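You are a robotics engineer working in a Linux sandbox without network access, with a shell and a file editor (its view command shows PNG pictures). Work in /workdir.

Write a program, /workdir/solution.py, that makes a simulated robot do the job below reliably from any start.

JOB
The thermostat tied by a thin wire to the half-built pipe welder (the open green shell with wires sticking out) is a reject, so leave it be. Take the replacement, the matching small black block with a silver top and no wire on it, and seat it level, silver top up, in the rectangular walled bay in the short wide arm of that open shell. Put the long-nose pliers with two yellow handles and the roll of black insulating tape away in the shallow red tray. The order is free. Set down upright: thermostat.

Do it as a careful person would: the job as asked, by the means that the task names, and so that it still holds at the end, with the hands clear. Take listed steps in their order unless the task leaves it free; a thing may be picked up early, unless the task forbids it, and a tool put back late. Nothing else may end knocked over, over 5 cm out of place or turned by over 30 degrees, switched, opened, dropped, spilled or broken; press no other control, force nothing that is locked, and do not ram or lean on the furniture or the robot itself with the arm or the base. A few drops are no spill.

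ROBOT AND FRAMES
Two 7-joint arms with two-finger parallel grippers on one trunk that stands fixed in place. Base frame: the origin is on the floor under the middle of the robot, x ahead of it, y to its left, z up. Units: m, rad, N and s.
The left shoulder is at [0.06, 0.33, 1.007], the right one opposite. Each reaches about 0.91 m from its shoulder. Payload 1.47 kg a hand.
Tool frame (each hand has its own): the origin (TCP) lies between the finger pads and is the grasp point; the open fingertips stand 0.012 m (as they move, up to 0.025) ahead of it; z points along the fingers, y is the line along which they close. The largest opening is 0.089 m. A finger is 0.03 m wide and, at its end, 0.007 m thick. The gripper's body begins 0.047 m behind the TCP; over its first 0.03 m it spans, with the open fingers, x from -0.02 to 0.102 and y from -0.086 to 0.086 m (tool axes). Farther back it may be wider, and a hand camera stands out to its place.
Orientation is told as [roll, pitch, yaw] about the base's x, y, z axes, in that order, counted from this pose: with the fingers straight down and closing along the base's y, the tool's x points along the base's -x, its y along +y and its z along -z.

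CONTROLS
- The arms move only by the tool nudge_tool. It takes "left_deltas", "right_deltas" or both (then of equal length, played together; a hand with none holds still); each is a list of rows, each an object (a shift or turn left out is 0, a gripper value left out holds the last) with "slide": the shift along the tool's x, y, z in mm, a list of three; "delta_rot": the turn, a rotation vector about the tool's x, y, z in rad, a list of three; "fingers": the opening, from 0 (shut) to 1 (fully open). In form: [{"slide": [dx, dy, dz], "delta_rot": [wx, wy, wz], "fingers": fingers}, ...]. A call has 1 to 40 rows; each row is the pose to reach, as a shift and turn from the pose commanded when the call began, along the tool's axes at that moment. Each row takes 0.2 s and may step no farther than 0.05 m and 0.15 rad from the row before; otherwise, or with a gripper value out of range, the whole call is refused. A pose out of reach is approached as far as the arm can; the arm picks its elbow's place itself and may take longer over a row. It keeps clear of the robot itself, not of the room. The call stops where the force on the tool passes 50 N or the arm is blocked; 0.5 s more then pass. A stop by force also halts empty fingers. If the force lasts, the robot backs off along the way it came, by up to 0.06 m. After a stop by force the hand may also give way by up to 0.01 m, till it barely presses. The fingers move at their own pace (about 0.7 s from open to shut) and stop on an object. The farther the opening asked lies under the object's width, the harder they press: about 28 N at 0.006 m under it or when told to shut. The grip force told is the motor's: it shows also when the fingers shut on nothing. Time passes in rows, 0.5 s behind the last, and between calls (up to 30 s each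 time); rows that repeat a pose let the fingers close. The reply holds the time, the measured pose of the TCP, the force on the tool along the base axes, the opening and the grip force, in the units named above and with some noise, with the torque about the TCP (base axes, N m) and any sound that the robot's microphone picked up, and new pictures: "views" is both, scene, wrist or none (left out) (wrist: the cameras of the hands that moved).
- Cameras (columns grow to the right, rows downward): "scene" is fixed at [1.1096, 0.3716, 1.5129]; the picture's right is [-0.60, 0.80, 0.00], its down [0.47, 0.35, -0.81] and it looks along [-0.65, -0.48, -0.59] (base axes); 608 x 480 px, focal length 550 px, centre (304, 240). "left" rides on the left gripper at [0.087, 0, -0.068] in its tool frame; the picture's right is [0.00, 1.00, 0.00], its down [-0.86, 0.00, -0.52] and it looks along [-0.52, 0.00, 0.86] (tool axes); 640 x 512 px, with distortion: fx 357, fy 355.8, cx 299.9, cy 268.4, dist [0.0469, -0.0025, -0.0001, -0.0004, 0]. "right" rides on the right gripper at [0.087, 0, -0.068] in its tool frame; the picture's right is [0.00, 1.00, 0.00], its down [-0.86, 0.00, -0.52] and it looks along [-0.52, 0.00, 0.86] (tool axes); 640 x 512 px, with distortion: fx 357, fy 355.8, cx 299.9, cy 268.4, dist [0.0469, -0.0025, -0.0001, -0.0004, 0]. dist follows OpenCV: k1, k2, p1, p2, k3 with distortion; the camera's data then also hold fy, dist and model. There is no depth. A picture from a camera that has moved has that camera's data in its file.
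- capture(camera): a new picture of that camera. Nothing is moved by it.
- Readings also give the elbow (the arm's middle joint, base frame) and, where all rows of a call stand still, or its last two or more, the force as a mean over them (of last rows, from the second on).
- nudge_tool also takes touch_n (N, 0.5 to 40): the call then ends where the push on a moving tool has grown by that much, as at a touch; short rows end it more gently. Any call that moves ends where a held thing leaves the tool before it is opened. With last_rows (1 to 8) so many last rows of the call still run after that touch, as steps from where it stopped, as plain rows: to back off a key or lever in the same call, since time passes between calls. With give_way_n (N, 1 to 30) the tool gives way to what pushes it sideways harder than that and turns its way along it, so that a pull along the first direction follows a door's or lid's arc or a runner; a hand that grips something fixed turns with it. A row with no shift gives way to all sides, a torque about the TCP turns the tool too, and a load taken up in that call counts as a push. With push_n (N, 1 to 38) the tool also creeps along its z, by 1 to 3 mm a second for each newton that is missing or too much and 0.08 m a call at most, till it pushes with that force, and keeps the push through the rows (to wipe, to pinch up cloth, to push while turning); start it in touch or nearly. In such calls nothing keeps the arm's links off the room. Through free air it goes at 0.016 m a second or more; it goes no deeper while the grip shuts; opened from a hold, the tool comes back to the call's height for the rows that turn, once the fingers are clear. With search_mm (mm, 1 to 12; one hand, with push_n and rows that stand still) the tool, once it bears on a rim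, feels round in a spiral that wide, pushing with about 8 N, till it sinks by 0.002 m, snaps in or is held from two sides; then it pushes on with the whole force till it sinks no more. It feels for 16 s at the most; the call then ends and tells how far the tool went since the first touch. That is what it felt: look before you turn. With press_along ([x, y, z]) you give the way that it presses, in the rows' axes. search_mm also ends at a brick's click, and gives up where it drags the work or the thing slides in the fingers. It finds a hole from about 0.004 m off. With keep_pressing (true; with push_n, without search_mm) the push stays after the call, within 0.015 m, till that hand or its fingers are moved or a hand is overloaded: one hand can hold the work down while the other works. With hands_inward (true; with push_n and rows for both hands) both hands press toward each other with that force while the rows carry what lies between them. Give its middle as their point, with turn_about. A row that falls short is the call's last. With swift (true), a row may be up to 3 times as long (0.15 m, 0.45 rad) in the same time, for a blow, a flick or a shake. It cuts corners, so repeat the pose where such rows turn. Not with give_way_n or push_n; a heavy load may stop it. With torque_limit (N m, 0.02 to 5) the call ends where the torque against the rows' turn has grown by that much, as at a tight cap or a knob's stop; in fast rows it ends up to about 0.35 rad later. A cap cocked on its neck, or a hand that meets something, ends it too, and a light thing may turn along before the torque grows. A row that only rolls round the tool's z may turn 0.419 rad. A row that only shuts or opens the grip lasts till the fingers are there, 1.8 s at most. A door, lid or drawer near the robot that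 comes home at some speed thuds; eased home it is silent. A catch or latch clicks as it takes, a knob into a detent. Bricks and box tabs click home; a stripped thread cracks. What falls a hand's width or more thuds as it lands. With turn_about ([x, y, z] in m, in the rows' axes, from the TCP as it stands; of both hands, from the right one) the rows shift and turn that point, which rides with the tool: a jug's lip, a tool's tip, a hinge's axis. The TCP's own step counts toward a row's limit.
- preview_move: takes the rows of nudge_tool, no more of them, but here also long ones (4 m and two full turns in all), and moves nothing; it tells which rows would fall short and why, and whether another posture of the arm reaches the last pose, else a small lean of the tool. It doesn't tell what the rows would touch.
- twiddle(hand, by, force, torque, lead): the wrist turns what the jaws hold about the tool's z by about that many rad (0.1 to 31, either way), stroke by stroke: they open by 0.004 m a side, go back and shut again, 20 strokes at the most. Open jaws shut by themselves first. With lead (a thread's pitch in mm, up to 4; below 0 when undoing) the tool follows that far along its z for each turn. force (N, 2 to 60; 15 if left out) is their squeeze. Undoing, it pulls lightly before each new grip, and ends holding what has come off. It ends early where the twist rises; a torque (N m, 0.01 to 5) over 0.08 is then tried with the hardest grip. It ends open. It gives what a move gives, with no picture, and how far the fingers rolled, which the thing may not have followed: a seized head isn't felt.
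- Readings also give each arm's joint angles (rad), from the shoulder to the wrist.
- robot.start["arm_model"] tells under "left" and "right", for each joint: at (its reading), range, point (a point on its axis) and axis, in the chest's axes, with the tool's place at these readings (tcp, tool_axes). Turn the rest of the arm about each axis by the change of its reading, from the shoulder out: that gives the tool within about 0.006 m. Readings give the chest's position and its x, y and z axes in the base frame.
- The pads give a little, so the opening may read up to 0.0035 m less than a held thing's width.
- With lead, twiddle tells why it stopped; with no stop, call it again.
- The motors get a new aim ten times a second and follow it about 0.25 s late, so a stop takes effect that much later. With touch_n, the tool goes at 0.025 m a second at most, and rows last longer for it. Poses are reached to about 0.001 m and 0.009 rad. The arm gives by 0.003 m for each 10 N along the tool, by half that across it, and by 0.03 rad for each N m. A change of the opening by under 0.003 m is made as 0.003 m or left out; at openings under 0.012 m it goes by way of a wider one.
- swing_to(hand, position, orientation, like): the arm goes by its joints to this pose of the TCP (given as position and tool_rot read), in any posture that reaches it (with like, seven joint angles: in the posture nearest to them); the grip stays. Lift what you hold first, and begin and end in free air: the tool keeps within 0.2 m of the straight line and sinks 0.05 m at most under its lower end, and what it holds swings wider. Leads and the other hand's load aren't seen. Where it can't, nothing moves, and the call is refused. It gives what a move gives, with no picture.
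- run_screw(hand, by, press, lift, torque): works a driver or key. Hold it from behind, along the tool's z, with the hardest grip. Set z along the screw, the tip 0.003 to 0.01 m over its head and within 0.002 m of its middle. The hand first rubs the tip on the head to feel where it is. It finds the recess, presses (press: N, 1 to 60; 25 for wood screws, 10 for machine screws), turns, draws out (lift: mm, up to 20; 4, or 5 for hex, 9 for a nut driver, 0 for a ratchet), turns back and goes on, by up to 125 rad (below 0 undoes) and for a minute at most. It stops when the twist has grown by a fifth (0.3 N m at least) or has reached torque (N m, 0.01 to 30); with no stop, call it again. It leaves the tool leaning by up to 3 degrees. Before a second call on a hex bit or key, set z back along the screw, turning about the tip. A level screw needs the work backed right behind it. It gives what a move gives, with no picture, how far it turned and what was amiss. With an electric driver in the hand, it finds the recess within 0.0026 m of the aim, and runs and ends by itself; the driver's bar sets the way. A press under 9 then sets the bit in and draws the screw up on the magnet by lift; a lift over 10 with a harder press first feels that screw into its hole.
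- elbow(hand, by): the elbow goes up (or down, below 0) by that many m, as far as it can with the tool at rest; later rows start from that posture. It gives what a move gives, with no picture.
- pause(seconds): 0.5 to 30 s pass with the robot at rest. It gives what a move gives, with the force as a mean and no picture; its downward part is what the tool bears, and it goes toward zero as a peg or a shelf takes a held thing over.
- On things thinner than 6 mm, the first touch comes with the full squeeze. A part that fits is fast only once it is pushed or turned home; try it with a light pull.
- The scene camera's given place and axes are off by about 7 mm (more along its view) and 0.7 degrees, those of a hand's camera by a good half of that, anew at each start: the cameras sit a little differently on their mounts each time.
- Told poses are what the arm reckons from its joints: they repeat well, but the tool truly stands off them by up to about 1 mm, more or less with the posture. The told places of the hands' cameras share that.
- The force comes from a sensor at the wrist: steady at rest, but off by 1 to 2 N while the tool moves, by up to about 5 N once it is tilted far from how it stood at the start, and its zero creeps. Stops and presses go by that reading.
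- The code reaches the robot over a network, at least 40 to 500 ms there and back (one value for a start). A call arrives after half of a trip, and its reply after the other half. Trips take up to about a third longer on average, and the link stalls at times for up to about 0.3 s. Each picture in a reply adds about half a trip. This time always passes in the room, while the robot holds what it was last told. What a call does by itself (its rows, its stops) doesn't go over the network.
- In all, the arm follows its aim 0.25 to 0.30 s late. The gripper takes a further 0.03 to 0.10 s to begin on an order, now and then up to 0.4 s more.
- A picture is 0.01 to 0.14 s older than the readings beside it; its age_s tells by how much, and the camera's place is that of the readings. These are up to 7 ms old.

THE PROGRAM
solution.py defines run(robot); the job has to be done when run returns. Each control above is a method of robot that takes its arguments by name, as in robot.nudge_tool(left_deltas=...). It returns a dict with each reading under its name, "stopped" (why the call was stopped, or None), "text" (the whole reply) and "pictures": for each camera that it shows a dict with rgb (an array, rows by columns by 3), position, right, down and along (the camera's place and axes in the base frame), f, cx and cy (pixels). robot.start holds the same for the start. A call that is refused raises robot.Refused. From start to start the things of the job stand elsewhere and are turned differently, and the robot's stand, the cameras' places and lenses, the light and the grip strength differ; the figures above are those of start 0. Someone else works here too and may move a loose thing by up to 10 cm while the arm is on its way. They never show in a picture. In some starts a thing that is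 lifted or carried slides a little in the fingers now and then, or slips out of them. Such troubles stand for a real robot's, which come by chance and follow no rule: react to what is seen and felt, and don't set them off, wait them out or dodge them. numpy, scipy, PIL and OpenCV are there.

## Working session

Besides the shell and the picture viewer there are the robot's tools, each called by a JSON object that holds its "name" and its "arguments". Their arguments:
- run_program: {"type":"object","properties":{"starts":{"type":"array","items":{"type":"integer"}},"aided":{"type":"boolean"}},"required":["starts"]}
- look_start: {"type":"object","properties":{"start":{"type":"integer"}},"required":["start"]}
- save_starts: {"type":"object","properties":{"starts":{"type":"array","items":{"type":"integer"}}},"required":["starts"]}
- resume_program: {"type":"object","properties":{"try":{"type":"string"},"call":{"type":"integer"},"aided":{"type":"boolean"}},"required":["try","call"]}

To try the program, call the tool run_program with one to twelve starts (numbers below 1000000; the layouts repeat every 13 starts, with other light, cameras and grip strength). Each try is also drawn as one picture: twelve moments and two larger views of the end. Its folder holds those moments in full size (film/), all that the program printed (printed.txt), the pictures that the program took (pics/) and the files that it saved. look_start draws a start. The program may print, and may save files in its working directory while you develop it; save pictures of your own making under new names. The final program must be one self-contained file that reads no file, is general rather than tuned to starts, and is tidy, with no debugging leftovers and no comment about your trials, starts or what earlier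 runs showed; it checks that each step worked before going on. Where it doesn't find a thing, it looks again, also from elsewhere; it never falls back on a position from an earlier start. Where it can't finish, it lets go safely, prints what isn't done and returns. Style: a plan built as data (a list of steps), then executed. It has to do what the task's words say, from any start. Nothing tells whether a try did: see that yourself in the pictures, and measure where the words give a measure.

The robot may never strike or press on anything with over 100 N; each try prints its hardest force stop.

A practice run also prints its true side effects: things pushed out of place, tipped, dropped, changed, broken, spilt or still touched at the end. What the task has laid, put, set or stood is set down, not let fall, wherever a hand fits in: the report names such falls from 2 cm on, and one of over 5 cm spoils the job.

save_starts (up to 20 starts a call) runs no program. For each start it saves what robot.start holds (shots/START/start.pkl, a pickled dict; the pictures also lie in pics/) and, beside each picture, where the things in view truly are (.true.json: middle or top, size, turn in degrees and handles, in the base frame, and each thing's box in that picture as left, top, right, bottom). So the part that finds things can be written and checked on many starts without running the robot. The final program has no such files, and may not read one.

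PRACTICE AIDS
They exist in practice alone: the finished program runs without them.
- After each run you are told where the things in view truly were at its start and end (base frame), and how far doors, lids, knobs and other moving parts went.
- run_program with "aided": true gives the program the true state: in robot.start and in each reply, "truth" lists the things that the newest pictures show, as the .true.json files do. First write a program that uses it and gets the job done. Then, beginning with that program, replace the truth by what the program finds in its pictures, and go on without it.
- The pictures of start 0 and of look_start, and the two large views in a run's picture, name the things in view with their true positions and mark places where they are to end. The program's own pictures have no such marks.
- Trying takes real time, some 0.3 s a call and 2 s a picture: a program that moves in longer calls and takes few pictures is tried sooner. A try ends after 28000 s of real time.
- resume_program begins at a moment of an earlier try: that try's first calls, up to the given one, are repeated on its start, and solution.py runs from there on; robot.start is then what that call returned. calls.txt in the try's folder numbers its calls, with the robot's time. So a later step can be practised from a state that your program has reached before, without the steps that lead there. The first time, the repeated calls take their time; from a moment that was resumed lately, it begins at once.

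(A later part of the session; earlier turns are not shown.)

```bash
cd /workdir; cat src/70_job.py
```

```text
# ---------------------------------------------------------------- knowing where things are

KINDS = (SHELL, TRAY, PLIERS, TAPE, THERMOSTAT)
CLOSE_LOOKS = {THERMOSTAT: (0, 0.18), SHELL: (0, 0.20), TAPE: (0, 0.22),        # aim along the thing, distance
               PLIERS: (-0.04, 0.24), TRAY: (0, 0.27)}
WIDE_LOOKS = [("right", (0.73, -0.28), 0.52, 0.55), ("left", (0.68, 0.10), 0.45, 0.5),  # hand, aim, distance, lean
              ("right", (0.62, -0.10), 0.32, 0.3), ("right", (0.62, -0.42), 0.32, 0.3),
              ("right", (0.85, -0.45), 0.34, 0.6), ("right", (0.85, -0.12), 0.34, 0.6),
              ("left", (0.62, 0.25), 0.32, 0.3), ("left", (0.82, 0.15), 0.34, 0.55)]
FAINT, SURE = 0.2, 0.68                     # qualities of a sighting
LIKE = 0.42                                 # how well the colours of a tumbled thing match at least
BASELINE = 0.06                             # between two pictures that show a thing in depth
WIRE_REACH = (0.06, 0.17)                   # how near to the bay and how far from it the reject can lie
WIRE = 0.18                                 # how brightly its wire shows at least


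class Eyes:
    """Keeps track of the things on the bench."""

    def __init__(self, robot):
        self.hands = {side: Hand(robot, side) for side in ("left", "right")}
        self.known, self.handled, self.ground, self.wide_views, self.close_views = {}, set(), [], [], []

    def hand(self, side):
        """A hand to work with; the other one gets out of the way."""
        for other in self.hands.values():
            if other.side != side:
                other.park()
        return self.hands[side]

    def nearest(self, where, side):
        """The side to look from: the given one unless the other is much nearer."""
        return min(self.hands, key=lambda near: apart(pose(self.hands[near].shoulder), where) - 0.22 * (near == side))

    def note(self, kind, where):
        self.known[kind] = where
        self.ground.append(where[:3, 3])

    def spot(self, view, kind, centre, radius, least):
        count = 8 if kind is THERMOSTAT and radius > 0.1 else 3
        found = sightings(view, kind, centre, radius, count,
                          lambda where: resting(where, {} if kind in (TRAY, SHELL) else self.known))
        return [sighting for sighting in found if sighting.quality > least]

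    def may_be_reject(self, kind, where):
        return kind is THERMOSTAT and (
            SHELL not in self.known or WIRE_REACH[0] < apart(where, self.known[SHELL]) < WIRE_REACH[1])

    def wide_look(self, side, aim, distance, lean):
        return self.hand(side).look(np.array([*aim, BENCH]), distance, lean)

    def survey(self):
        for look in WIDE_LOOKS[:2]:
            self.wide_views.append(self.wide_look(*look))
            for kind in (kind for kind in KINDS if kind not in self.known):
                for sighting in self.spot(self.wide_views[-1], kind, look[1], 0.36, SURE):
                    if kind not in self.known and not self.may_be_reject(kind, sighting.pose):
                        self.note(kind, sighting.pose)

    def candidates(self, view, kind, centre, radius):
        found = self.spot(view, kind, centre, radius, FAINT)
        found.sort(key=lambda sighting: 0.2 * self.may_be_reject(kind, sighting.pose) - sighting.quality)
        return [sighting.pose for sighting in found[:3]]

    def inspect(self, kind, hint, side):
        """The thing's pose if a close look shows it at the hint; where it may lie aslant, two looks."""
        hand, (along, distance) = self.hand(self.nearest(hint, side)), CLOSE_LOOKS[kind]
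        view = hand.look(moved(on_bench(hint), (along, 0, 0.015)), distance)
        self.close_views = self.close_views[-2:] + [view]
        best = next(iter(self.spot(view, kind, hint[:2, 3], 0.03, FAINT)), None)
        if best is None or self.may_be_reject(kind, best.pose) and wire_strength(view, best.pose) > WIRE:
            return None
        if best.quality > SURE and kind not in self.handled:
            return best.pose
        across = (best.pose if kind is PLIERS else hand.tool)[:3, 1]
        where, support = fit_aslant([view, hand.look_aside(BASELINE * across)], kind, best.pose)
        lie = inverse(resting(where, self.known)) @ where
        if best.quality > SURE and abs(lie[2, 3]) < 0.003 and tilt(lie) < 0.08:
            return best.pose
        return where if support > SURE else None

    def chances(self, kind, near, radius):
        """A grid, and how likely a thing that fell near a point is to lie at each cell."""
        grid = Grid(near, radius, 0.002)
        spots = grid.points(BENCH)
        chance = ramp(np.linalg.norm(spots[..., :2] - near[:2], axis=-1), 1.35 * radius, 0)
        chance *= spots[..., 0] > min(point[0] for point in self.ground) - 0.05        # nearer by, the bench ends
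        if SHELL in self.known:
            chance *= 1 - grid.drawn(moved(self.known[SHELL], flat(HEATER)))
        return grid, chance.astype(np.float32)

    def inspect_tumbled(self, kind, near, side):
        """The thing's pose if looks from three sides show it near a point, in whatever attitude."""
        hand, target = self.hand(self.nearest(pose(near), side)), np.r_[near[:2], BENCH + 0.015]
        distance = CLOSE_LOOKS[kind][1] + 0.02
        views = [hand.look(target, distance, lean=0.7), hand.look(target, distance)]
        views.append(hand.look_aside(BASELINE * hand.tool[:3, 1]))
        self.close_views = views
        where, match = fit_tumbled(views, kind, *self.chances(kind, near, 0.15))
        wired = self.may_be_reject(kind, where) and tilt(where) < SLANTED and wire_strength(views[1], where) > WIRE
        return where if match > LIKE and not wired else None

    def search(self, kind, side):
        """What each further look finds: where the thing was last, around there, then anywhere on the bench."""
        def inspected(hints):
            for hint in hints:
                if all(apart(hint, other) > 0.015 for other in tried):
                    tried.append(hint)
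                    yield self.inspect(kind, hint, side)

        tried = []
        if kind in self.known:
            last = self.known[kind]
            yield from inspected([last])
            yield from inspected(self.candidates(self.close_views[-1], kind, last[:2, 3], 0.13)[:1])
            view = self.wide_look(self.nearest(last, side), last[:2, 3], 0.34, 0.3)
            yield from inspected(self.candidates(view, kind, last[:2, 3], 0.2))
            if kind in self.handled:
                middle = moved(last, skin_points(kind)).mean(axis=0)
                yield self.inspect_tumbled(kind, middle, side)
                rolled = fit_tumbled([view], kind, *self.chances(kind, middle, 0.3))[0]
                yield self.inspect_tumbled(kind, moved(rolled, skin_points(kind)).mean(axis=0), side)
        for look in sorted(WIDE_LOOKS, key=lambda look: look[0] != side):
            yield from inspected(self.candidates(self.wide_look(*look), kind, look[1], 0.25))

    def locate(self, kind, side):
        """Find a thing with a close look, and bring its neighbours in that picture up to date."""
        where = next((where for where in self.search(kind, side) if where is not None), None)
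        if where is None:
            raise Trouble(f"the {kind.name} is nowhere to be seen")
        self.note(kind, where)
        for other, last in self.known.items():
            if other not in (kind, SHELL) and apart(last, where) < 0.17:
                for sighting in self.spot(self.close_views[-1], other, last[:2, 3], 0.025, 0.8)[:1]:
                    self.known[other] = sighting.pose


# ---------------------------------------------------------------- moving things

TOUCH = 4.0                                 # N
STEADY = (4, 0.08)                          # how far a thing just seen may seem to have moved: mm, rad
SLIDING = 0.005                             # a thing that slid this far in the lift is taken anew


class Job(Eyes):

    def __init__(self, robot):
        super().__init__(robot)
        self.moves, self.misses = 0, {kind: [] for kind in KINDS}

    def choose(self, kind, goal, hand):
        """The transfer that takes a thing to its goal or, where there is none, a move that makes way for it."""
        where = self.known[kind]
        room = Surroundings(self.known, kind, goal.kind, self.wide_views + self.close_views, self.misses[kind])
        if tilt(where) < SLANTED and len(self.misses[kind]) % 3 < 2:
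            plan = best_transfer(hand, room, kind, alike(kind, where), GRASPS[kind], goal, self.known)
            if plan:
                return plan
        grasps = goal.fitting_grasps(hand, room, kind, self.known)
        if not grasps and kind is PLIERS and TAPE in self.known and goal.holds(TAPE, self.known):
            self.locate(TAPE, hand.side)
            return self.choose(TAPE, goal, hand)
        if not grasps:
            raise Trouble(f"there is no room for the {kind.name} in the {goal.kind.name}")
        options, bench = pinches(kind, self.known), Bench(hand, grasps, self.ground)
        plans = [best_transfer(helper, room, kind, where[None], options, bench, self.known)
                 for helper in self.hands.values()]
        plan = (min(filter(None, plans), key=lambda plan: plan.cost, default=None)
                or best_drag(hand, room, kind, bench, self.known))
        if not plan:
            raise Trouble(f"there is no way to move the {kind.name}")
        return plan

    def drag(self, plan):
        hand = self.hand(plan.hand.side)
        self.handled.add(plan.kind)
        hand.travel(shifted(plan.tool, 0.015 * UP), opening=NEARLY_SHUT)
        if not hand.move(shifted(plan.tool, -0.012 * UP), pace=0.0015, touch=TOUCH / 2):
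            raise Trouble(f"the fingers did not meet the {plan.kind.name}")
        hand.drag(plan.shift, TOUCH)
        self.known[plan.kind] = shifted(self.known[plan.kind], plan.shift)

    def pick(self, plan):
        hand, option, name = self.hand(plan.hand.side), plan.grasp, plan.kind.name
        tool = plan.start @ option.tool
        hand.travel(shifted(tool, 0.03 * UP - 0.025 * tool[:3, 2]), opening=option.opening, picture=True)
        if tilt(plan.start) < SLANTED:
            where, support = fit_thing(hand.view(), plan.kind, plan.start, STEADY, least=0.4)
            if support < 0.5 or apart(where, plan.start) > 0.004:
                raise Trouble(f"the {name} is no longer where it was")
            plan.start, tool = where, where @ option.tool
        way_down = unit(tool[2, 1] * tool[:3, 1] - UP)      # in the plane of the pads
        self.handled.add(plan.kind)
        hand.move(shifted(tool, -0.03 * way_down), pace=0.015)
        met = hand.move(tool, pace=0.005, touch=TOUCH)
        if option.grounded and not met:
            hand.move(shifted(tool, 0.009 * way_down), pace=0.0015, touch=TOUCH)
        if hand.tool[2, 3] > tool[2, 3] + 0.003:
            self.misses[plan.kind].append(tool)
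            raise Trouble(f"the fingers met something beside the {name}")
        if option.grounded:
            hand.move(hand.aim @ pose((0, 0, fingertip(option.opening) - fingertip(option.width))))
        hand.grip(0.0)
        if abs(hand.opening - option.squeezed) > option.slack:
            self.misses[plan.kind].append(tool)
            raise Trouble(f"the fingers did not close on the {name}")
        plan.held = inverse(option.tool)
        plan.held[::2, 3] = (inverse(hand.tool) @ plan.start)[::2, 3]
        self.misses[plan.kind].clear()

    @staticmethod
    def check_grip(plan):
        """See how the thing sits in the fingers now. Gives the picture with the thing left out."""
        view = plan.hand.view(fingers=True)
        where, support = fit_held(view, plan.kind, view.tool @ plan.held, plan.grasp.pads)
        if support < 0.4 or not plan.hand.holding:
            plan.held = inverse(view.tool) @ shifted(view.tool @ plan.held, -0.008 * UP)
            raise Trouble(f"the {plan.kind.name} has slipped in the fingers")
        plan.held = inverse(view.tool) @ where
        view.hide_fingers(plan.hand.opening)
        for polygon, height in plan.kind.solids:
            view.hide(moved(where, np.vstack([flat(polygon), flat(polygon, height)])))
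        return view

    def check_place(self, plan, view):
        """See that the receiving thing is still there and that the fingers fit in as they grip now."""
        kind, hand, room = plan.goal.kind, plan.hand, plan.room
        tool = plan.place @ inverse(plan.held)
        if room.gaps(room.solids, tool, gripper_points(hand.opening)) == 0 or np.isinf(hand.strain(tool)):
            raise Trouble(f"the {plan.kind.name} has slid too far in the fingers")
        where, support = fit_thing(view, kind, self.known[kind], STEADY, least=0.1)
        if support < 0.5 or apart(where, self.known[kind]) > 0.005:
            raise Trouble(f"the {kind.name} is no longer where it was")
        return where @ inverse(self.known[kind]) @ plan.place

    def lift(self, plan, target):
        """Lift the thing just over what lies between it and `target`. Gives its pose at that height over there."""
        hand, grip = plan.hand, inverse(plan.held)
        way = hand.between(hand.aim, target @ grip, np.linspace(0, 1, 60), hand.roll) @ plan.held
        here, there = plan.room.lifts(way, np.vstack([BODIES[plan.kind], skin_points(plan.kind)[::3]]))
        hand.move(shifted(hand.aim, here * UP), pace=0.008, picture=True)
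        return shifted(target, there * UP)

    @staticmethod
    def set_down(plan, place, way):
        """Lower the thing along `way` and on to its place, until something touches."""
        hand, grip = plan.hand, inverse(plan.held)
        if not hand.move(*[where @ grip for where in way], pace=0.004, touch=TOUCH + 2):
            hand.move(shifted(place, -plan.goal.feel * UP) @ grip, pace=0.0015, touch=TOUCH)

    @staticmethod
    def arrived(plan, place):
        """Whether the thing is down, or the fingertips are."""
        tool = inverse(place) @ plan.hand.tool
        tips = moved(tool, gripper_points(plan.hand.opening))[:, 2].min()
        return min((tool @ plan.held)[2, 3], tips) < plan.goal.early

    def feel_grip(self, plan, gauge):
        """Touch the thing down at `gauge` and learn from that how low it hangs. Gives whether it got there."""
        self.set_down(plan, gauge, [shifted(gauge, 0.004 * UP)])
        where = plan.hand.tool @ plan.held
        error = where[2, 3] - gauge[2, 3]
        if error < plan.goal.feel:
            plan.held = inverse(plan.hand.tool) @ shifted(where, -error * UP)
        return error < plan.goal.feel

    def to_bench(self, plan, place):
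        plan.hand.move(self.lift(plan, place) @ inverse(plan.held), pace=0.012)
        self.set_down(plan, place, [shifted(place, 0.008 * UP)])

    def to_goal(self, plan):
        for aside in (0, 0.0015, -0.0015):
            over, before = self.lift(plan, plan.goal.way_in(plan.place, self.known)[0]), plan.held
            self.check_grip(plan)
            if not aside and -difference(before, plan.held)[2] > SLIDING:
                raise Trouble(f"the {plan.kind.name} is sliding out of the fingers")
            plan.hand.move(over @ inverse(plan.held), pace=0.02, picture=True)
            place = self.check_place(plan, self.check_grip(plan)) @ pose((0, aside, 0))
            gauge = plan.goal.gauge(place, self.known)
            if gauge is None or self.feel_grip(plan, gauge):
                self.set_down(plan, place, plan.goal.way_in(place, self.known)[1:])
            if gauge is None and not self.arrived(plan, place):
                self.check_grip(plan)
            if self.arrived(plan, place):
                return
        raise Trouble(f"the {plan.kind.name} does not go down into its place")

    def put_back(self, plan):
        """Take the thing back to where it lay or, if the arm is kept from that, straight down."""
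        try:
            self.to_bench(plan, plan.start)
        except Trouble:
            if plan.hand.holding:
                plan.hand.move(shifted(plan.hand.aim, -0.07 * UP), pace=0.003, touch=TOUCH)

    def let_go(self, plan):
        hand = plan.hand
        if plan.held is not None:
            self.known[plan.kind] = hand.tool @ plan.held
        if hand.holding:
            hand.grip(max(hand.opening, plan.grasp.width, 0.01) + RELEASE)

    def transfer(self, plan):
        """Carry out a transfer; after trouble on the way the thing goes back to where it lay."""
        try:
            self.pick(plan)
            if plan.goal.kind:
                self.to_goal(plan)
            else:
                self.to_bench(plan, plan.place)
        except Trouble:
            if plan.held is not None and plan.hand.holding:
                self.put_back(plan)
            raise
        finally:
            self.let_go(plan)
        if plan.goal.kind is TRAY:          # the fingers keep a tray that rocks on a cord from sliding off
            plan.hand.wait_for_rest()

    def attempt(self, step, tries):
        """Look, and act on what is seen, until the step is seen to be done. Gives whether it is."""
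        for left in range(tries, -1, -1):
            try:
                self.locate(step.goal.kind, step.side)
                self.locate(step.thing, step.side)
                if step.goal.holds(step.thing, self.known):
                    return True
                plan = self.choose(step.thing, step.goal, self.hands[step.side]) if left else None
            except Trouble as trouble:
                print(f"{step.text}: {trouble}")
                return False
            self.moves += plan is not None
            try:
                if isinstance(plan, Transfer):
                    self.transfer(plan)
                elif isinstance(plan, Drag):
                    self.drag(plan)
            except Trouble as trouble:
                print(f"{step.text}: {trouble}; looking again")
        return False


# ---------------------------------------------------------------- the plan

@dataclass
class Step:
    text: str
    thing: Kind
    goal: Goal
    side: str


PLAN = [
    Step("seat the spare thermostat in the shell's bay", THERMOSTAT, Bay(), "left"),
    Step("put the insulating tape in the red tray", TAPE, Tray(), "right"),
    Step("put the long-nose pliers in the red tray", PLIERS, Tray(), "right"),
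]
TRIES = (6, 4, 3, 0)                        # for each step, in each round through the plan; the last round only looks


def run(robot):
    """Go through the plan until a whole round finds nothing more to move, then clear the hands."""
    job, undone = Job(robot), PLAN
    try:
        job.survey()
        for tries in TRIES:
            moves = job.moves
            undone = [step for step in PLAN if not job.attempt(step, tries)]
            if job.moves == moves and not undone:
                break
        for hand in job.hands.values():
            hand.park()
    except Trouble as trouble:
        print("stopped:", trouble)
    for step in PLAN:
        print("NOT DONE:" if step in undone else "done:", step.text)
```

```bash
cd /workdir; cat src/10_geometry.py src/20_views.py
```

```text
"""Seat the spare thermostat in the pipe welder's bay; put pliers and tape in the red tray.

Things are found by matching their shapes in the hand cameras' pictures. Grasps and places
are chosen by checking the gripper's shape and the arm's reach against what was seen.
Lengths are in m and angles in rad; a pose is a 4 x 4 matrix in the base frame.
"""
from dataclasses import dataclass
from itertools import product

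import cv2
import numpy as np
from scipy.spatial.transform import Rotation

MM = 0.001
BENCH = 0.800                               # height of the bench top
UP = np.array([0.0, 0.0, 1.0])


class Trouble(Exception):
    """A step did not work; the text says why."""


# ---------------------------------------------------------------- poses

def turn(vector):
    return Rotation.from_rotvec(vector).as_matrix()


def pose(position=(0, 0, 0), rotation=None):
    matrix = np.tile(np.eye(4), (*np.shape(position)[:-1], 1, 1))
    matrix[..., :3, 3] = position
    if rotation is not None:
        matrix[..., :3, :3] = rotation
    return matrix


def flat_pose(x, y, z, yaw):
    return pose((x, y, z), turn(yaw * UP))


def shifted(matrix, shift):
    return pose(matrix[:3, 3] + shift, matrix[:3, :3])


def moved(matrix, points):
    return np.asarray(points) @ matrix[:3, :3].T + matrix[:3, 3]


def placed(poses, points):
    """The points as they lie at each of the poses."""
    return points @ np.swapaxes(poses[..., :3, :3], -1, -2) + poses[..., None, :3, 3]


def inverse(matrix):
    return np.linalg.inv(matrix)


def nudged(matrix, change):
    """A pose shifted and turned about its own origin, along its own axes."""
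    return matrix @ pose(change[..., :3], turn(change[..., 3:]))


def difference(start, end):
    """The shift and turn that nudge one pose into the other."""
    offset = inverse(start) @ end
    return np.r_[offset[:3, 3], Rotation.from_matrix(offset[:3, :3]).as_rotvec()]


def heading(matrix):
    return np.arctan2(matrix[1, 0], matrix[0, 0])


def tilt(matrix):
    return np.arccos(np.clip(matrix[2, 2], -1, 1))


def on_bench(matrix):
    return flat_pose(*matrix[:2, 3], BENCH, heading(matrix))


def apart(a, b):
    """Distance between two poses as seen from above."""
    return np.linalg.norm(a[:2, 3] - b[:2, 3])


def wrapped(angle, period=2 * np.pi):
    return (angle + period / 2) % period - period / 2


def unit(vectors):
    return vectors / (np.linalg.norm(vectors, axis=-1, keepdims=True) + 1e-12)


def bearing(angle):
    return np.array([np.cos(angle), np.sin(angle), 0.0])


# ---------------------------------------------------------------- pictures

FULL_OPENING = 0.0888
CAMERA_DIP = np.radians(31.2)
CAMERA_ON_TOOL = pose((0.087, 0, -0.068), np.array([
    [0, -np.cos(CAMERA_DIP), -np.sin(CAMERA_DIP)],
    [1, 0, 0],
    [0, -np.sin(CAMERA_DIP), np.cos(CAMERA_DIP)]]))


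def fingertip(opening):
    """How far the fingertips stand ahead of the TCP; they ride on swinging links."""
    return np.sqrt(0.055 ** 2 - (opening / 2 - 0.009) ** 2) - 0.030


def sample(image, pixels):
    """A picture's values at a two-dimensional array of pixels."""
    pixels = np.nan_to_num(pixels).clip(-1e4, 1e4).astype(np.float32)
    return cv2.remap(image, pixels[..., 0], pixels[..., 1], cv2.INTER_LINEAR,
                     borderMode=cv2.BORDER_REPLICATE)


def blur(image, sigma):
    return cv2.GaussianBlur(image, (0, 0), sigma)


def ramp(values, zero, one):
    return np.clip((values - zero) / (one - zero), 0, 1)


class View:
    """A hand camera's picture, taken with the tool at `tool`; `mount` is the camera's pose on the tool."""

    def __init__(self, picture, tool, mount=CAMERA_ON_TOOL, opening=None, bench_rgb=None):
        self.rgb = picture["rgb"].astype(np.float32)
        self.focal = np.array([picture["f"], picture.get("fy", picture["f"])])
        self.centre = np.array([picture["cx"], picture["cy"]])
        self.radial = np.array(picture.get("dist", (0, 0)))[:2]
        self.tool, self.camera = tool, tool @ mount
        self.eye = self.camera[:3, 3]
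        self.clear = np.zeros(self.rgb.shape[:2], np.float32)
        self.clear[3:-3, 3:-3] = 1
        if opening is not None:
            self.hide_fingers(opening)
        self.bench_rgb = self.commonest_colour() if bench_rgb is None else bench_rgb
        self.colours = {}

    def commonest_colour(self):
        """The bench's colour: the median of the dull pixels over the work area."""
        points = np.mgrid[0.6:0.95:0.005, -0.45:0.3:0.005, BENCH:BENCH:1j].reshape(3, -1).T
        colours = sample(self.rgb, self.pixels(points)[None])[0] + 8
        dull = self.shows(points) & (colours.max(axis=1) < 1.7 * colours.min(axis=1))
        return np.median(colours[dull] if dull.any() else colours, axis=0)

    def hide_fingers(self, opening):
        tip, half = fingertip(opening), opening / 2
        for side in (1, -1):
            corners = [(x, side * (half + y), tip + z) for x in (-0.016, 0.016) for y, z in
                       ((0, 0), (0.008, 0), (0.014, -0.008), (0.024, -0.05), (-0.004, -0.06))]
            self.hide(moved(self.tool, corners))

    def hide(self, points):
        """Leave out the part of the picture that lies behind these points."""
        cv2.fillConvexPoly(self.clear, cv2.convexHull(self.pixels(points).astype(np.int32)), 0)

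    def pixels(self, points):
        local = (np.asarray(points) - self.eye) @ self.camera[:3, :3]
        ray = local[..., :2] / np.maximum(local[..., 2:], 1e-3)
        square = np.minimum(np.sum(ray * ray, axis=-1, keepdims=True), 4.0)
        return self.centre + self.focal * ray * (1 + square * (self.radial[0] + square * self.radial[1]))

    def shows(self, points):
        return sample(self.clear, self.pixels(points).reshape(1, -1, 2))[0] > 0.99

    def scale(self, point):
        """Pixels per mm at a point."""
        return self.focal[0] * MM / max((point - self.eye) @ self.camera[:3, 2], 0.03)

    def change(self, earlier):
        """The share of the picture that differs from an earlier one from the same place."""
        difference = blur(self.channel("grey") - earlier.channel("grey"), 1.5)
        return np.mean(np.abs(difference - np.median(difference)) > 8)

    def channel(self, name):
        """A mix of the picture's colours in which one material stands out bright."""
        red, green, blue = cv2.split(self.rgb)
        return {"grey": lambda: (red + green + blue) / 3,
                "steel": lambda: 2 * blue - np.maximum(red, green),
                "green": lambda: green - 0.5 * np.maximum(red, blue),
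                "yellow": lambda: np.minimum(red, green) - blue,
                "red": lambda: 200 * (red - green) / (red + green + 30)}[name]()

    def colour(self, name):
        """How much each pixel looks like a material, from 0 to 1; "not ..." gives the rest."""
        if name.startswith("not "):
            return 1 - self.colour(name[4:])
        if name not in self.colours:
            red, green, blue = cv2.split(np.log((blur(self.rgb, 0.7) + 8) / self.bench_rgb))
            rosy, cool, light = red - green, blue - (red + green) / 2, (red + green + blue) / 3
            self.colours[name] = {
                "red": lambda: ramp(rosy, 0.25, 0.45) * ramp(blue - green, -0.4, -0.2),
                "yellow": lambda: ramp(cool, -0.3, -0.55) * ramp(np.abs(rosy), 0.45, 0.3),
                "green": lambda: ramp(rosy, -0.4, -0.7) * ramp(blue - green, -0.25, -0.45),
                "steel": lambda: ramp(cool, 0.04, 0.11) * ramp(light, -0.6, -0.3) * ramp(np.abs(rosy), 0.4, 0.25),
                "black": lambda: ramp(cool, 0.04, 0.12) * ramp(light, 0.5, 0.25),
                "dark": lambda: ramp(light, -0.6, -1.0),
                "vivid": lambda: ramp(np.abs(rosy), 0.45, 0.75),
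                "card": lambda: ramp(light, -0.25, 0.05) * ramp(np.abs(cool + 0.07), 0.2, 0.12),
                "bench": lambda: ramp(np.abs(cool + 0.1), 0.26, 0.18) * ramp(np.abs(light + 0.1), 0.6, 0.4)
                * ramp(np.abs(rosy), 0.35, 0.2)}[name]()
        return self.colours[name]


# ---------------------------------------------------------------- fitting outlines to a picture

RISE, FALL, STEP, RIDGE = range(4)          # what the picture does across a line, going outward


def line(start, end, outward, kind, spacing=1.5):
    """Samples along a straight edge given in mm: rows of point, tangent, outward, kind."""
    start, end = np.array(start, float), np.array(end, float)
    count = max(2, int(np.linalg.norm(end - start) / spacing) + 1)
    rest = np.r_[unit(end - start), outward, kind]
    return np.c_[np.linspace(start, end, count) * MM, np.tile(rest, (count, 1))]


def circle(x, y, z, radius, kind, count=16):
    angles = np.linspace(0, 2 * np.pi, count, endpoint=False)
    outward = np.c_[np.cos(angles), np.sin(angles), np.zeros(count)]
    return np.c_[(radius * outward + (x, y, z)) * MM, np.cross(UP, outward), outward, np.full(count, kind)]


def project_outline(view, outline, where):
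    """Pixels of an outline's samples, with unit tangents and outward normals."""
    points = outline[:, :3]
    pixels = view.pixels(moved(where, points))
    tangent = unit(view.pixels(moved(where, points + 1e-4 * outline[:, 3:6])) - pixels)
    outward = view.pixels(moved(where, points + 1e-4 * outline[:, 6:9])) - pixels
    normal = tangent[:, ::-1] * (1, -1)
    return pixels, tangent, normal * np.sign(np.sum(normal * outward, axis=1, keepdims=True))


def edge_response(image, pixels, tangent, normal, kinds, reach, ridge):
    """How well each sample's kind of edge shows at each offset along its normal."""
    pad = int(round(2 * max(ridge, 1.0)))
    steps = np.arange(-2 * reach - pad, 2 * reach + pad + 1) / 2
    across = pixels[:, None] + steps[:, None] * normal[:, None]
    profile = sum(sample(image, across + k * tangent[:, None]) for k in (-1.2, 0, 1.2)) / 3
    middle = np.arange(pad, len(steps) - pad)
    rise = profile[:, middle + 2] - profile[:, middle - 2]
    sides = profile[:, middle + pad], profile[:, middle - pad]
    crest = profile[:, middle] - 0.5 * (sides[0] + sides[1]) - 0.15 * np.abs(sides[0] - sides[1])
    response = np.choose(kinds[:, None], [rise, -rise, np.abs(rise), crest])
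    return steps[middle], response


def find_edges(image, pixels, tangent, normal, kinds, reach, ridge):
    """Offset (px) of the best edge near each sample, and its strength."""
    steps, response = edge_response(image, pixels, tangent, normal, kinds, reach, ridge)
    best = np.argmax(response * np.exp(-0.5 * (steps / reach) ** 2), axis=1)
    rows, inner = np.arange(len(best)), best.clip(1, len(steps) - 2)
    before, peak, after = (response[rows, inner + k] for k in (-1, 0, 1))
    fraction = np.clip(0.5 * (before - after) / np.minimum(before - 2 * peak + after, -1e-6), -1, 1)
    return steps[inner] + 0.5 * fraction, np.where(best == inner, peak, 0)


def fit_outline(shots, start, prior, spread, reaches, contrast, ridge=2.0, least=0.7):
    """Move an outline from `start` onto the edges in `shots`: triples of view, image and outline.

    `spread` says how far each of the six coordinates may stray from `prior`. Gives the pose
    and the support: the share of the visible outline that lies on an edge of that contrast.
    No less than the share `least` of the outline counts as visible.
    """
    def misses(x):
        where = nudged(prior, x * spread)
        return np.concatenate([np.sum((view.pixels(moved(where, points)) - targets) * normal, axis=1)
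                               for view, points, targets, normal in matches])

    spread = np.array(spread, float)
    change = difference(prior, start) / spread
    for reach in reaches:
        matches, trust, count = [], [], 0
        for view, image, outline in shots:
            pixels, tangent, normal = project_outline(view, outline, nudged(prior, change * spread))
            offsets, strength = find_edges(image, pixels, tangent, normal, outline[:, 9].astype(int), reach, ridge)
            visible = sample(view.clear, pixels[None])[0] > 0.99
            used = visible & (strength > contrast)
            matches.append((view, outline[used, :3], (pixels + offsets[:, None] * normal)[used], normal[used]))
            trust = np.r_[trust, np.minimum(strength[used] / (3 * contrast), 1)]
            count += max(visible.sum(), least * len(outline))
        for _ in range(5):
            miss = misses(change)
            slope = np.array([(misses(change + 0.01 * axis) - miss) / 0.01 for axis in np.eye(6)])
            weighted = slope * trust / (1 + (miss / max(0.6, reach / 3)) ** 2)
            change = change - np.linalg.solve(weighted @ slope.T + np.eye(6), weighted @ miss + change)
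    return nudged(prior, change * spread), np.sum(ramp(misses(change) ** 2, 4, 0.1)) / count


def ranked(shots, poses, contrast, width):
    """The poses, first those at which the outline shows best; `width` is that of its edges."""
    scores = 0
    for view, image, outline in shots:
        inward, middle, outward = (view.pixels(placed(poses, outline[:, :3] + across * outline[:, 6:9]))
                                   for across in (-width, 0, width))
        inner, outer = sample(image, inward), sample(image, outward)
        crest = sample(image, middle) - np.maximum(outer, inner)
        response = np.choose(outline[:, 9].astype(int), [outer - inner, inner - outer, np.abs(outer - inner), crest])
        scores = scores + np.sum(np.tanh(response / contrast) * sample(view.clear, middle), axis=1)
    return poses[np.argsort(-scores)]


def poses_around(where, spans, step, turns=((0, 0, 0),)):
    """A pose shifted over a grid along its own axes, with each of the turns."""
    ticks = [np.arange(-round(span / step), round(span / step) + 1) * step for span in spans]
    shifts = np.stack(np.meshgrid(*ticks), axis=-1).reshape(-1, 3)
    return nudged(where, np.hstack([np.tile(shifts, (len(turns), 1)), np.repeat(turns, len(shifts), axis=0)]))
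```

```bash
cd /workdir; cat src/40_calibration.py src/50_hand.py
```

```text
# ---------------------------------------------------------------- where a hand camera really sits

def finger_outline(opening):
    """The edges of both dark fingers as their own camera sees them, in the tool frame."""
    tip, half, edges = fingertip(opening) / MM, opening / 2 / MM, []
    for side in (1, -1):
        for start, end, outward, spacing in (
                ((16.0, 3, -3.0), (16.0, 5.5, -3.0), (0, 0, 1), 0.35),
                ((10, 0, -2.45), (-10, 0, -2.45), (0, -1, 0), 1.5),
                ((-14, 0, -6), (-14, 0, -28), (0, -1, 0), 1.5),
                ((16.6, 6.8, -3), (16.6, 6.8, -11), (0, 1, 0), 1.0),
                ((8.6, 13.8, -13), (8.6, 13.8, -30), (0, 1, 0), 1.5),
                ((8.6, 9, -9.8), (8.6, 10.5, -9.8), (0, 0, 1), 0.35)):
            ends = (np.array([start, end]) + (0, half, tip)) * (1, side, 1)
            edges.append(line(*ends, np.multiply(outward, (1, side, 1)), RISE, spacing))
    return np.vstack(edges)


def camera_mount(picture, opening):
    """The camera's pose on the tool, found from the fingers in its picture; and the fit's support."""
    view, outline = View(picture, np.eye(4), bench_rgb=np.ones(3)), finger_outline(opening)
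    image = view.channel("grey")
    start = ranked([(view, blur(image, 1.5), outline)], poses_around(view.tool, (0.009,) * 3, 0.0012), 15, 0.0006)[0]
    spread = [0.007] * 3 + [0.008] * 3
    seeming, support = fit_outline([(view, image, outline)], start, view.tool, spread, (6, 4, 3, 2), 6)
    return inverse(seeming) @ CAMERA_ON_TOOL, support


# ---------------------------------------------------------------- moving a hand

FINGERS_DOWN = np.diag([1.0, -1.0, -1.0])
WRIST_BACK, WRIST_OFFSET, LONGEST_STRETCH = 0.247, 0.076, 0.638
SAFE_HEIGHT = BENCH + 0.10                  # an empty hand travels with its TCP this high or higher
STIRRING, PATIENCE = 0.001, 20              # share of a picture that changes when things move; looks to wait for
SIGHT = np.array([-np.sin(0.3), 0, np.cos(0.3)])        # a ray of the hand camera well clear of the fingers


def tool_rotation(facing, lean=0.0):
    """Fingers down with the camera on the `facing` side, then swung toward that side by `lean`."""
    return turn(facing * UP) @ FINGERS_DOWN @ turn((0, lean, 0))


def facing_and_lean(rotation):
    """Splits a tool's turn into the side its camera is on and a tilt about a level axis."""
    axis = np.cross(-UP, rotation[:, 2])
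    lean = unit(axis) * np.arctan2(np.linalg.norm(axis), -rotation[2, 2])
    return heading(turn(-lean) @ rotation), lean


class Hand:
    def __init__(self, robot, side):
        self.robot, self.side, self.sign = robot, side, 1 if side == "left" else -1
        self.shoulder = np.array([0.06, 0.33 * self.sign, 1.007])
        self.rest = pose((0.40, 0.45 * self.sign, 1.08), tool_rotation(0.0))
        self.mount, self.mount_support, self.bench_rgb = CAMERA_ON_TOOL, 0.0, None
        self.read(robot.start)
        self.aim = self.tool

    def read(self, reply):
        rotation = Rotation.from_euler("xyz", reply[f"{self.side}_tool_rot"]).as_matrix() @ np.diag([-1, 1, -1])
        self.tool = pose(reply[f"{self.side}_position"], rotation)
        self.opening = reply[f"{self.side}_gripper_width"]
        self.holding = reply[f"{self.side}_gripper_force"] > 5 and self.opening > 0.003
        self.roll = self.sign * reply[f"{self.side}_joint angles"][6]
        self.reply = reply

    def nudge(self, rows, **options):
        try:
            self.read(self.robot.nudge_tool(**{f"{self.side}_deltas": rows}, **options))
        except self.robot.Refused as refusal:
            raise Trouble(f"the {self.side} arm refused: {refusal}") from refusal

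    def azimuth(self, point):
        return np.arctan2(point[1] - self.shoulder[1], point[0] - self.shoulder[0])

    def strain(self, tools):
        """The cost of reaching these tool poses: infinite past the arm's length or the wrist's stop."""
        back = np.einsum("...ji,...j->...i", tools[..., :3, :3], self.shoulder - tools[..., :3, 3])
        stretch = np.hypot(back[..., 2] + WRIST_BACK, np.hypot(back[..., 0], back[..., 1]) - WRIST_OFFSET)
        roll = np.abs(np.arctan2(back[..., 1], -back[..., 0]))
        cost = 2 * ramp(stretch, 0.60, LONGEST_STRETCH) + 0.1 * roll ** 2
        return np.where((stretch < LONGEST_STRETCH) & (roll < 2.35), cost, np.inf)

    def between(self, start, goal, shares, roll=0.0):
        """Poses on the way from start to goal, turning the way round that the wrist allows."""
        ends = []
        for tool, near in ((start, roll), (goal, 0.0)):
            facing, lean = facing_and_lean(tool[:3, :3])
            middle = self.azimuth(tool[:3, 3]) + near
            ends.append(np.r_[tool[:3, 3], middle + wrapped(facing - middle), lean])
        return np.array([pose(point[:3], turn(point[4:]) @ tool_rotation(point[3]))
                         for point in ends[0] + np.outer(shares, ends[1] - ends[0])])

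    def rows(self, start, goal, pace, roll):
        """Poses of evenly spaced rows, at most `pace` apart and turning no faster than fits that."""
        step = difference(*self.between(start, goal, (0, 0.01), roll))
        swing = min(0.13, 0.02 + 4 * pace)
        count = int(100 * max(np.linalg.norm(step[:3]) / pace, np.linalg.norm(step[3:]) / swing)) + 1
        return list(self.between(start, goal, np.arange(1, count + 1) / count, roll))

    def move(self, *goals, pace=0.04, opening=None, touch=None, picture=False):
        """Go through the goals in straight lines. With `touch` (N), gives whether it met something."""
        path = self.rows(self.aim, goals[0], pace, self.roll)
        for start, goal in zip(goals, goals[1:]):
            path += self.rows(start, goal, pace, 0.0)
        path += path[-1:] if picture else []
        while path:
            part, path = path[:40], path[40:]
            steps = [difference(self.aim, tool) for tool in part]
            rows = [{"slide": (step[:3] / MM).tolist(), "delta_rot": step[3:].tolist()} for step in steps]
            if opening is not None:
                rows[0]["fingers"] = min(opening / FULL_OPENING, 1.0)
            options = {"touch_n": touch} if touch else {}
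            if picture and not path:
                options["views"] = "wrist"
            self.nudge(rows, **options)
            miss, stopped = difference(part[-1], self.tool), self.reply["stopped"]
            self.aim = self.tool
            if stopped and touch and "force" in stopped:
                return True
            if stopped or np.linalg.norm(miss[:3]) > 0.006:
                raise Trouble(f"the {self.side} arm {stopped or 'did not get there'}")
            self.aim = nudged(part[-1], 0.35 * miss)        # readings scatter around the pose commanded
        return False

    def grip(self, opening):
        self.nudge([{"fingers": min(opening / FULL_OPENING, 1.0)}])
        if self.reply["stopped"]:
            self.aim = self.tool

    def drag(self, shift, force):
        """Keep pressing on what lies under the fingertips, and draw it along."""
        slides = np.outer(np.linspace(0, 1, 24), shift @ self.aim[:3, :3] / MM)
        self.nudge([{"slide": slide.tolist()} for slide in slides], push_n=force)
        self.aim = self.tool

    def rise(self):
        """Take the hand straight up from among the things."""
        if self.aim[2, 3] < SAFE_HEIGHT - 0.02:
            self.move(shifted(self.aim, (SAFE_HEIGHT - 0.015 - self.aim[2, 3]) * UP), pace=0.015)

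    def travel(self, goal, **options):
        """Take the empty hand up, across and down to a pose."""
        self.rise()
        drop = min(SAFE_HEIGHT, self.aim[2, 3]) - goal[2, 3]
        self.move(*([shifted(goal, drop * UP)] if drop > 0 else []), goal, **options)

    def park(self):
        if apart(self.aim, self.rest) > 0.02:
            self.travel(self.rest)

    def view(self, fingers=False):
        """What the hand's camera shows now, with or without the part where the fingers are."""
        picture = self.reply["pictures"].get(self.side) or self.robot.capture(camera=self.side)["pictures"][self.side]
        view = View(picture, self.tool, self.mount, None if fingers else self.opening, self.bench_rgb)
        self.bench_rgb = view.bench_rgb
        return view

    def wait_for_rest(self):
        """Hold still until nothing moves in the camera's picture, or patience ends."""
        view = self.view()
        for _ in range(PATIENCE):
            self.read(self.robot.pause(seconds=4))
            view, earlier = self.view(), view
            if view.change(earlier) < STIRRING:
                break

    def look(self, target, distance, lean=0.28):
        """Look at a point from about that far, as nearly and as steeply from above as the arm allows."""
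        facing = self.azimuth(target)
        for short, farther, more in product(np.arange(0, 1, 0.1), (0, 0.08, 0.2), np.arange(0, 0.6, 0.06)):
            rotation, aim = tool_rotation(facing, lean + more), target - short * bearing(facing)
            tool = pose(aim - rotation @ (CAMERA_ON_TOOL[:3, 3] + (distance + farther) * SIGHT), rotation)
            if self.strain(tool) < 1.0:
                break
        self.travel(tool, opening=0.036, picture=True)
        if self.mount_support < 0.75:
            mount, support = camera_mount(self.reply["pictures"][self.side], self.opening)
            if support > max(0.55, self.mount_support):
                self.mount, self.mount_support = mount, support
        return self.view()

    def look_aside(self, shift):
        """Look again after a shift to that side or the opposite one, whichever is nearer to the shoulder."""
        self.move(shifted(self.aim, np.copysign(1, shift @ (self.shoulder - self.aim[:3, 3])) * shift), picture=True)
        return self.view()
```

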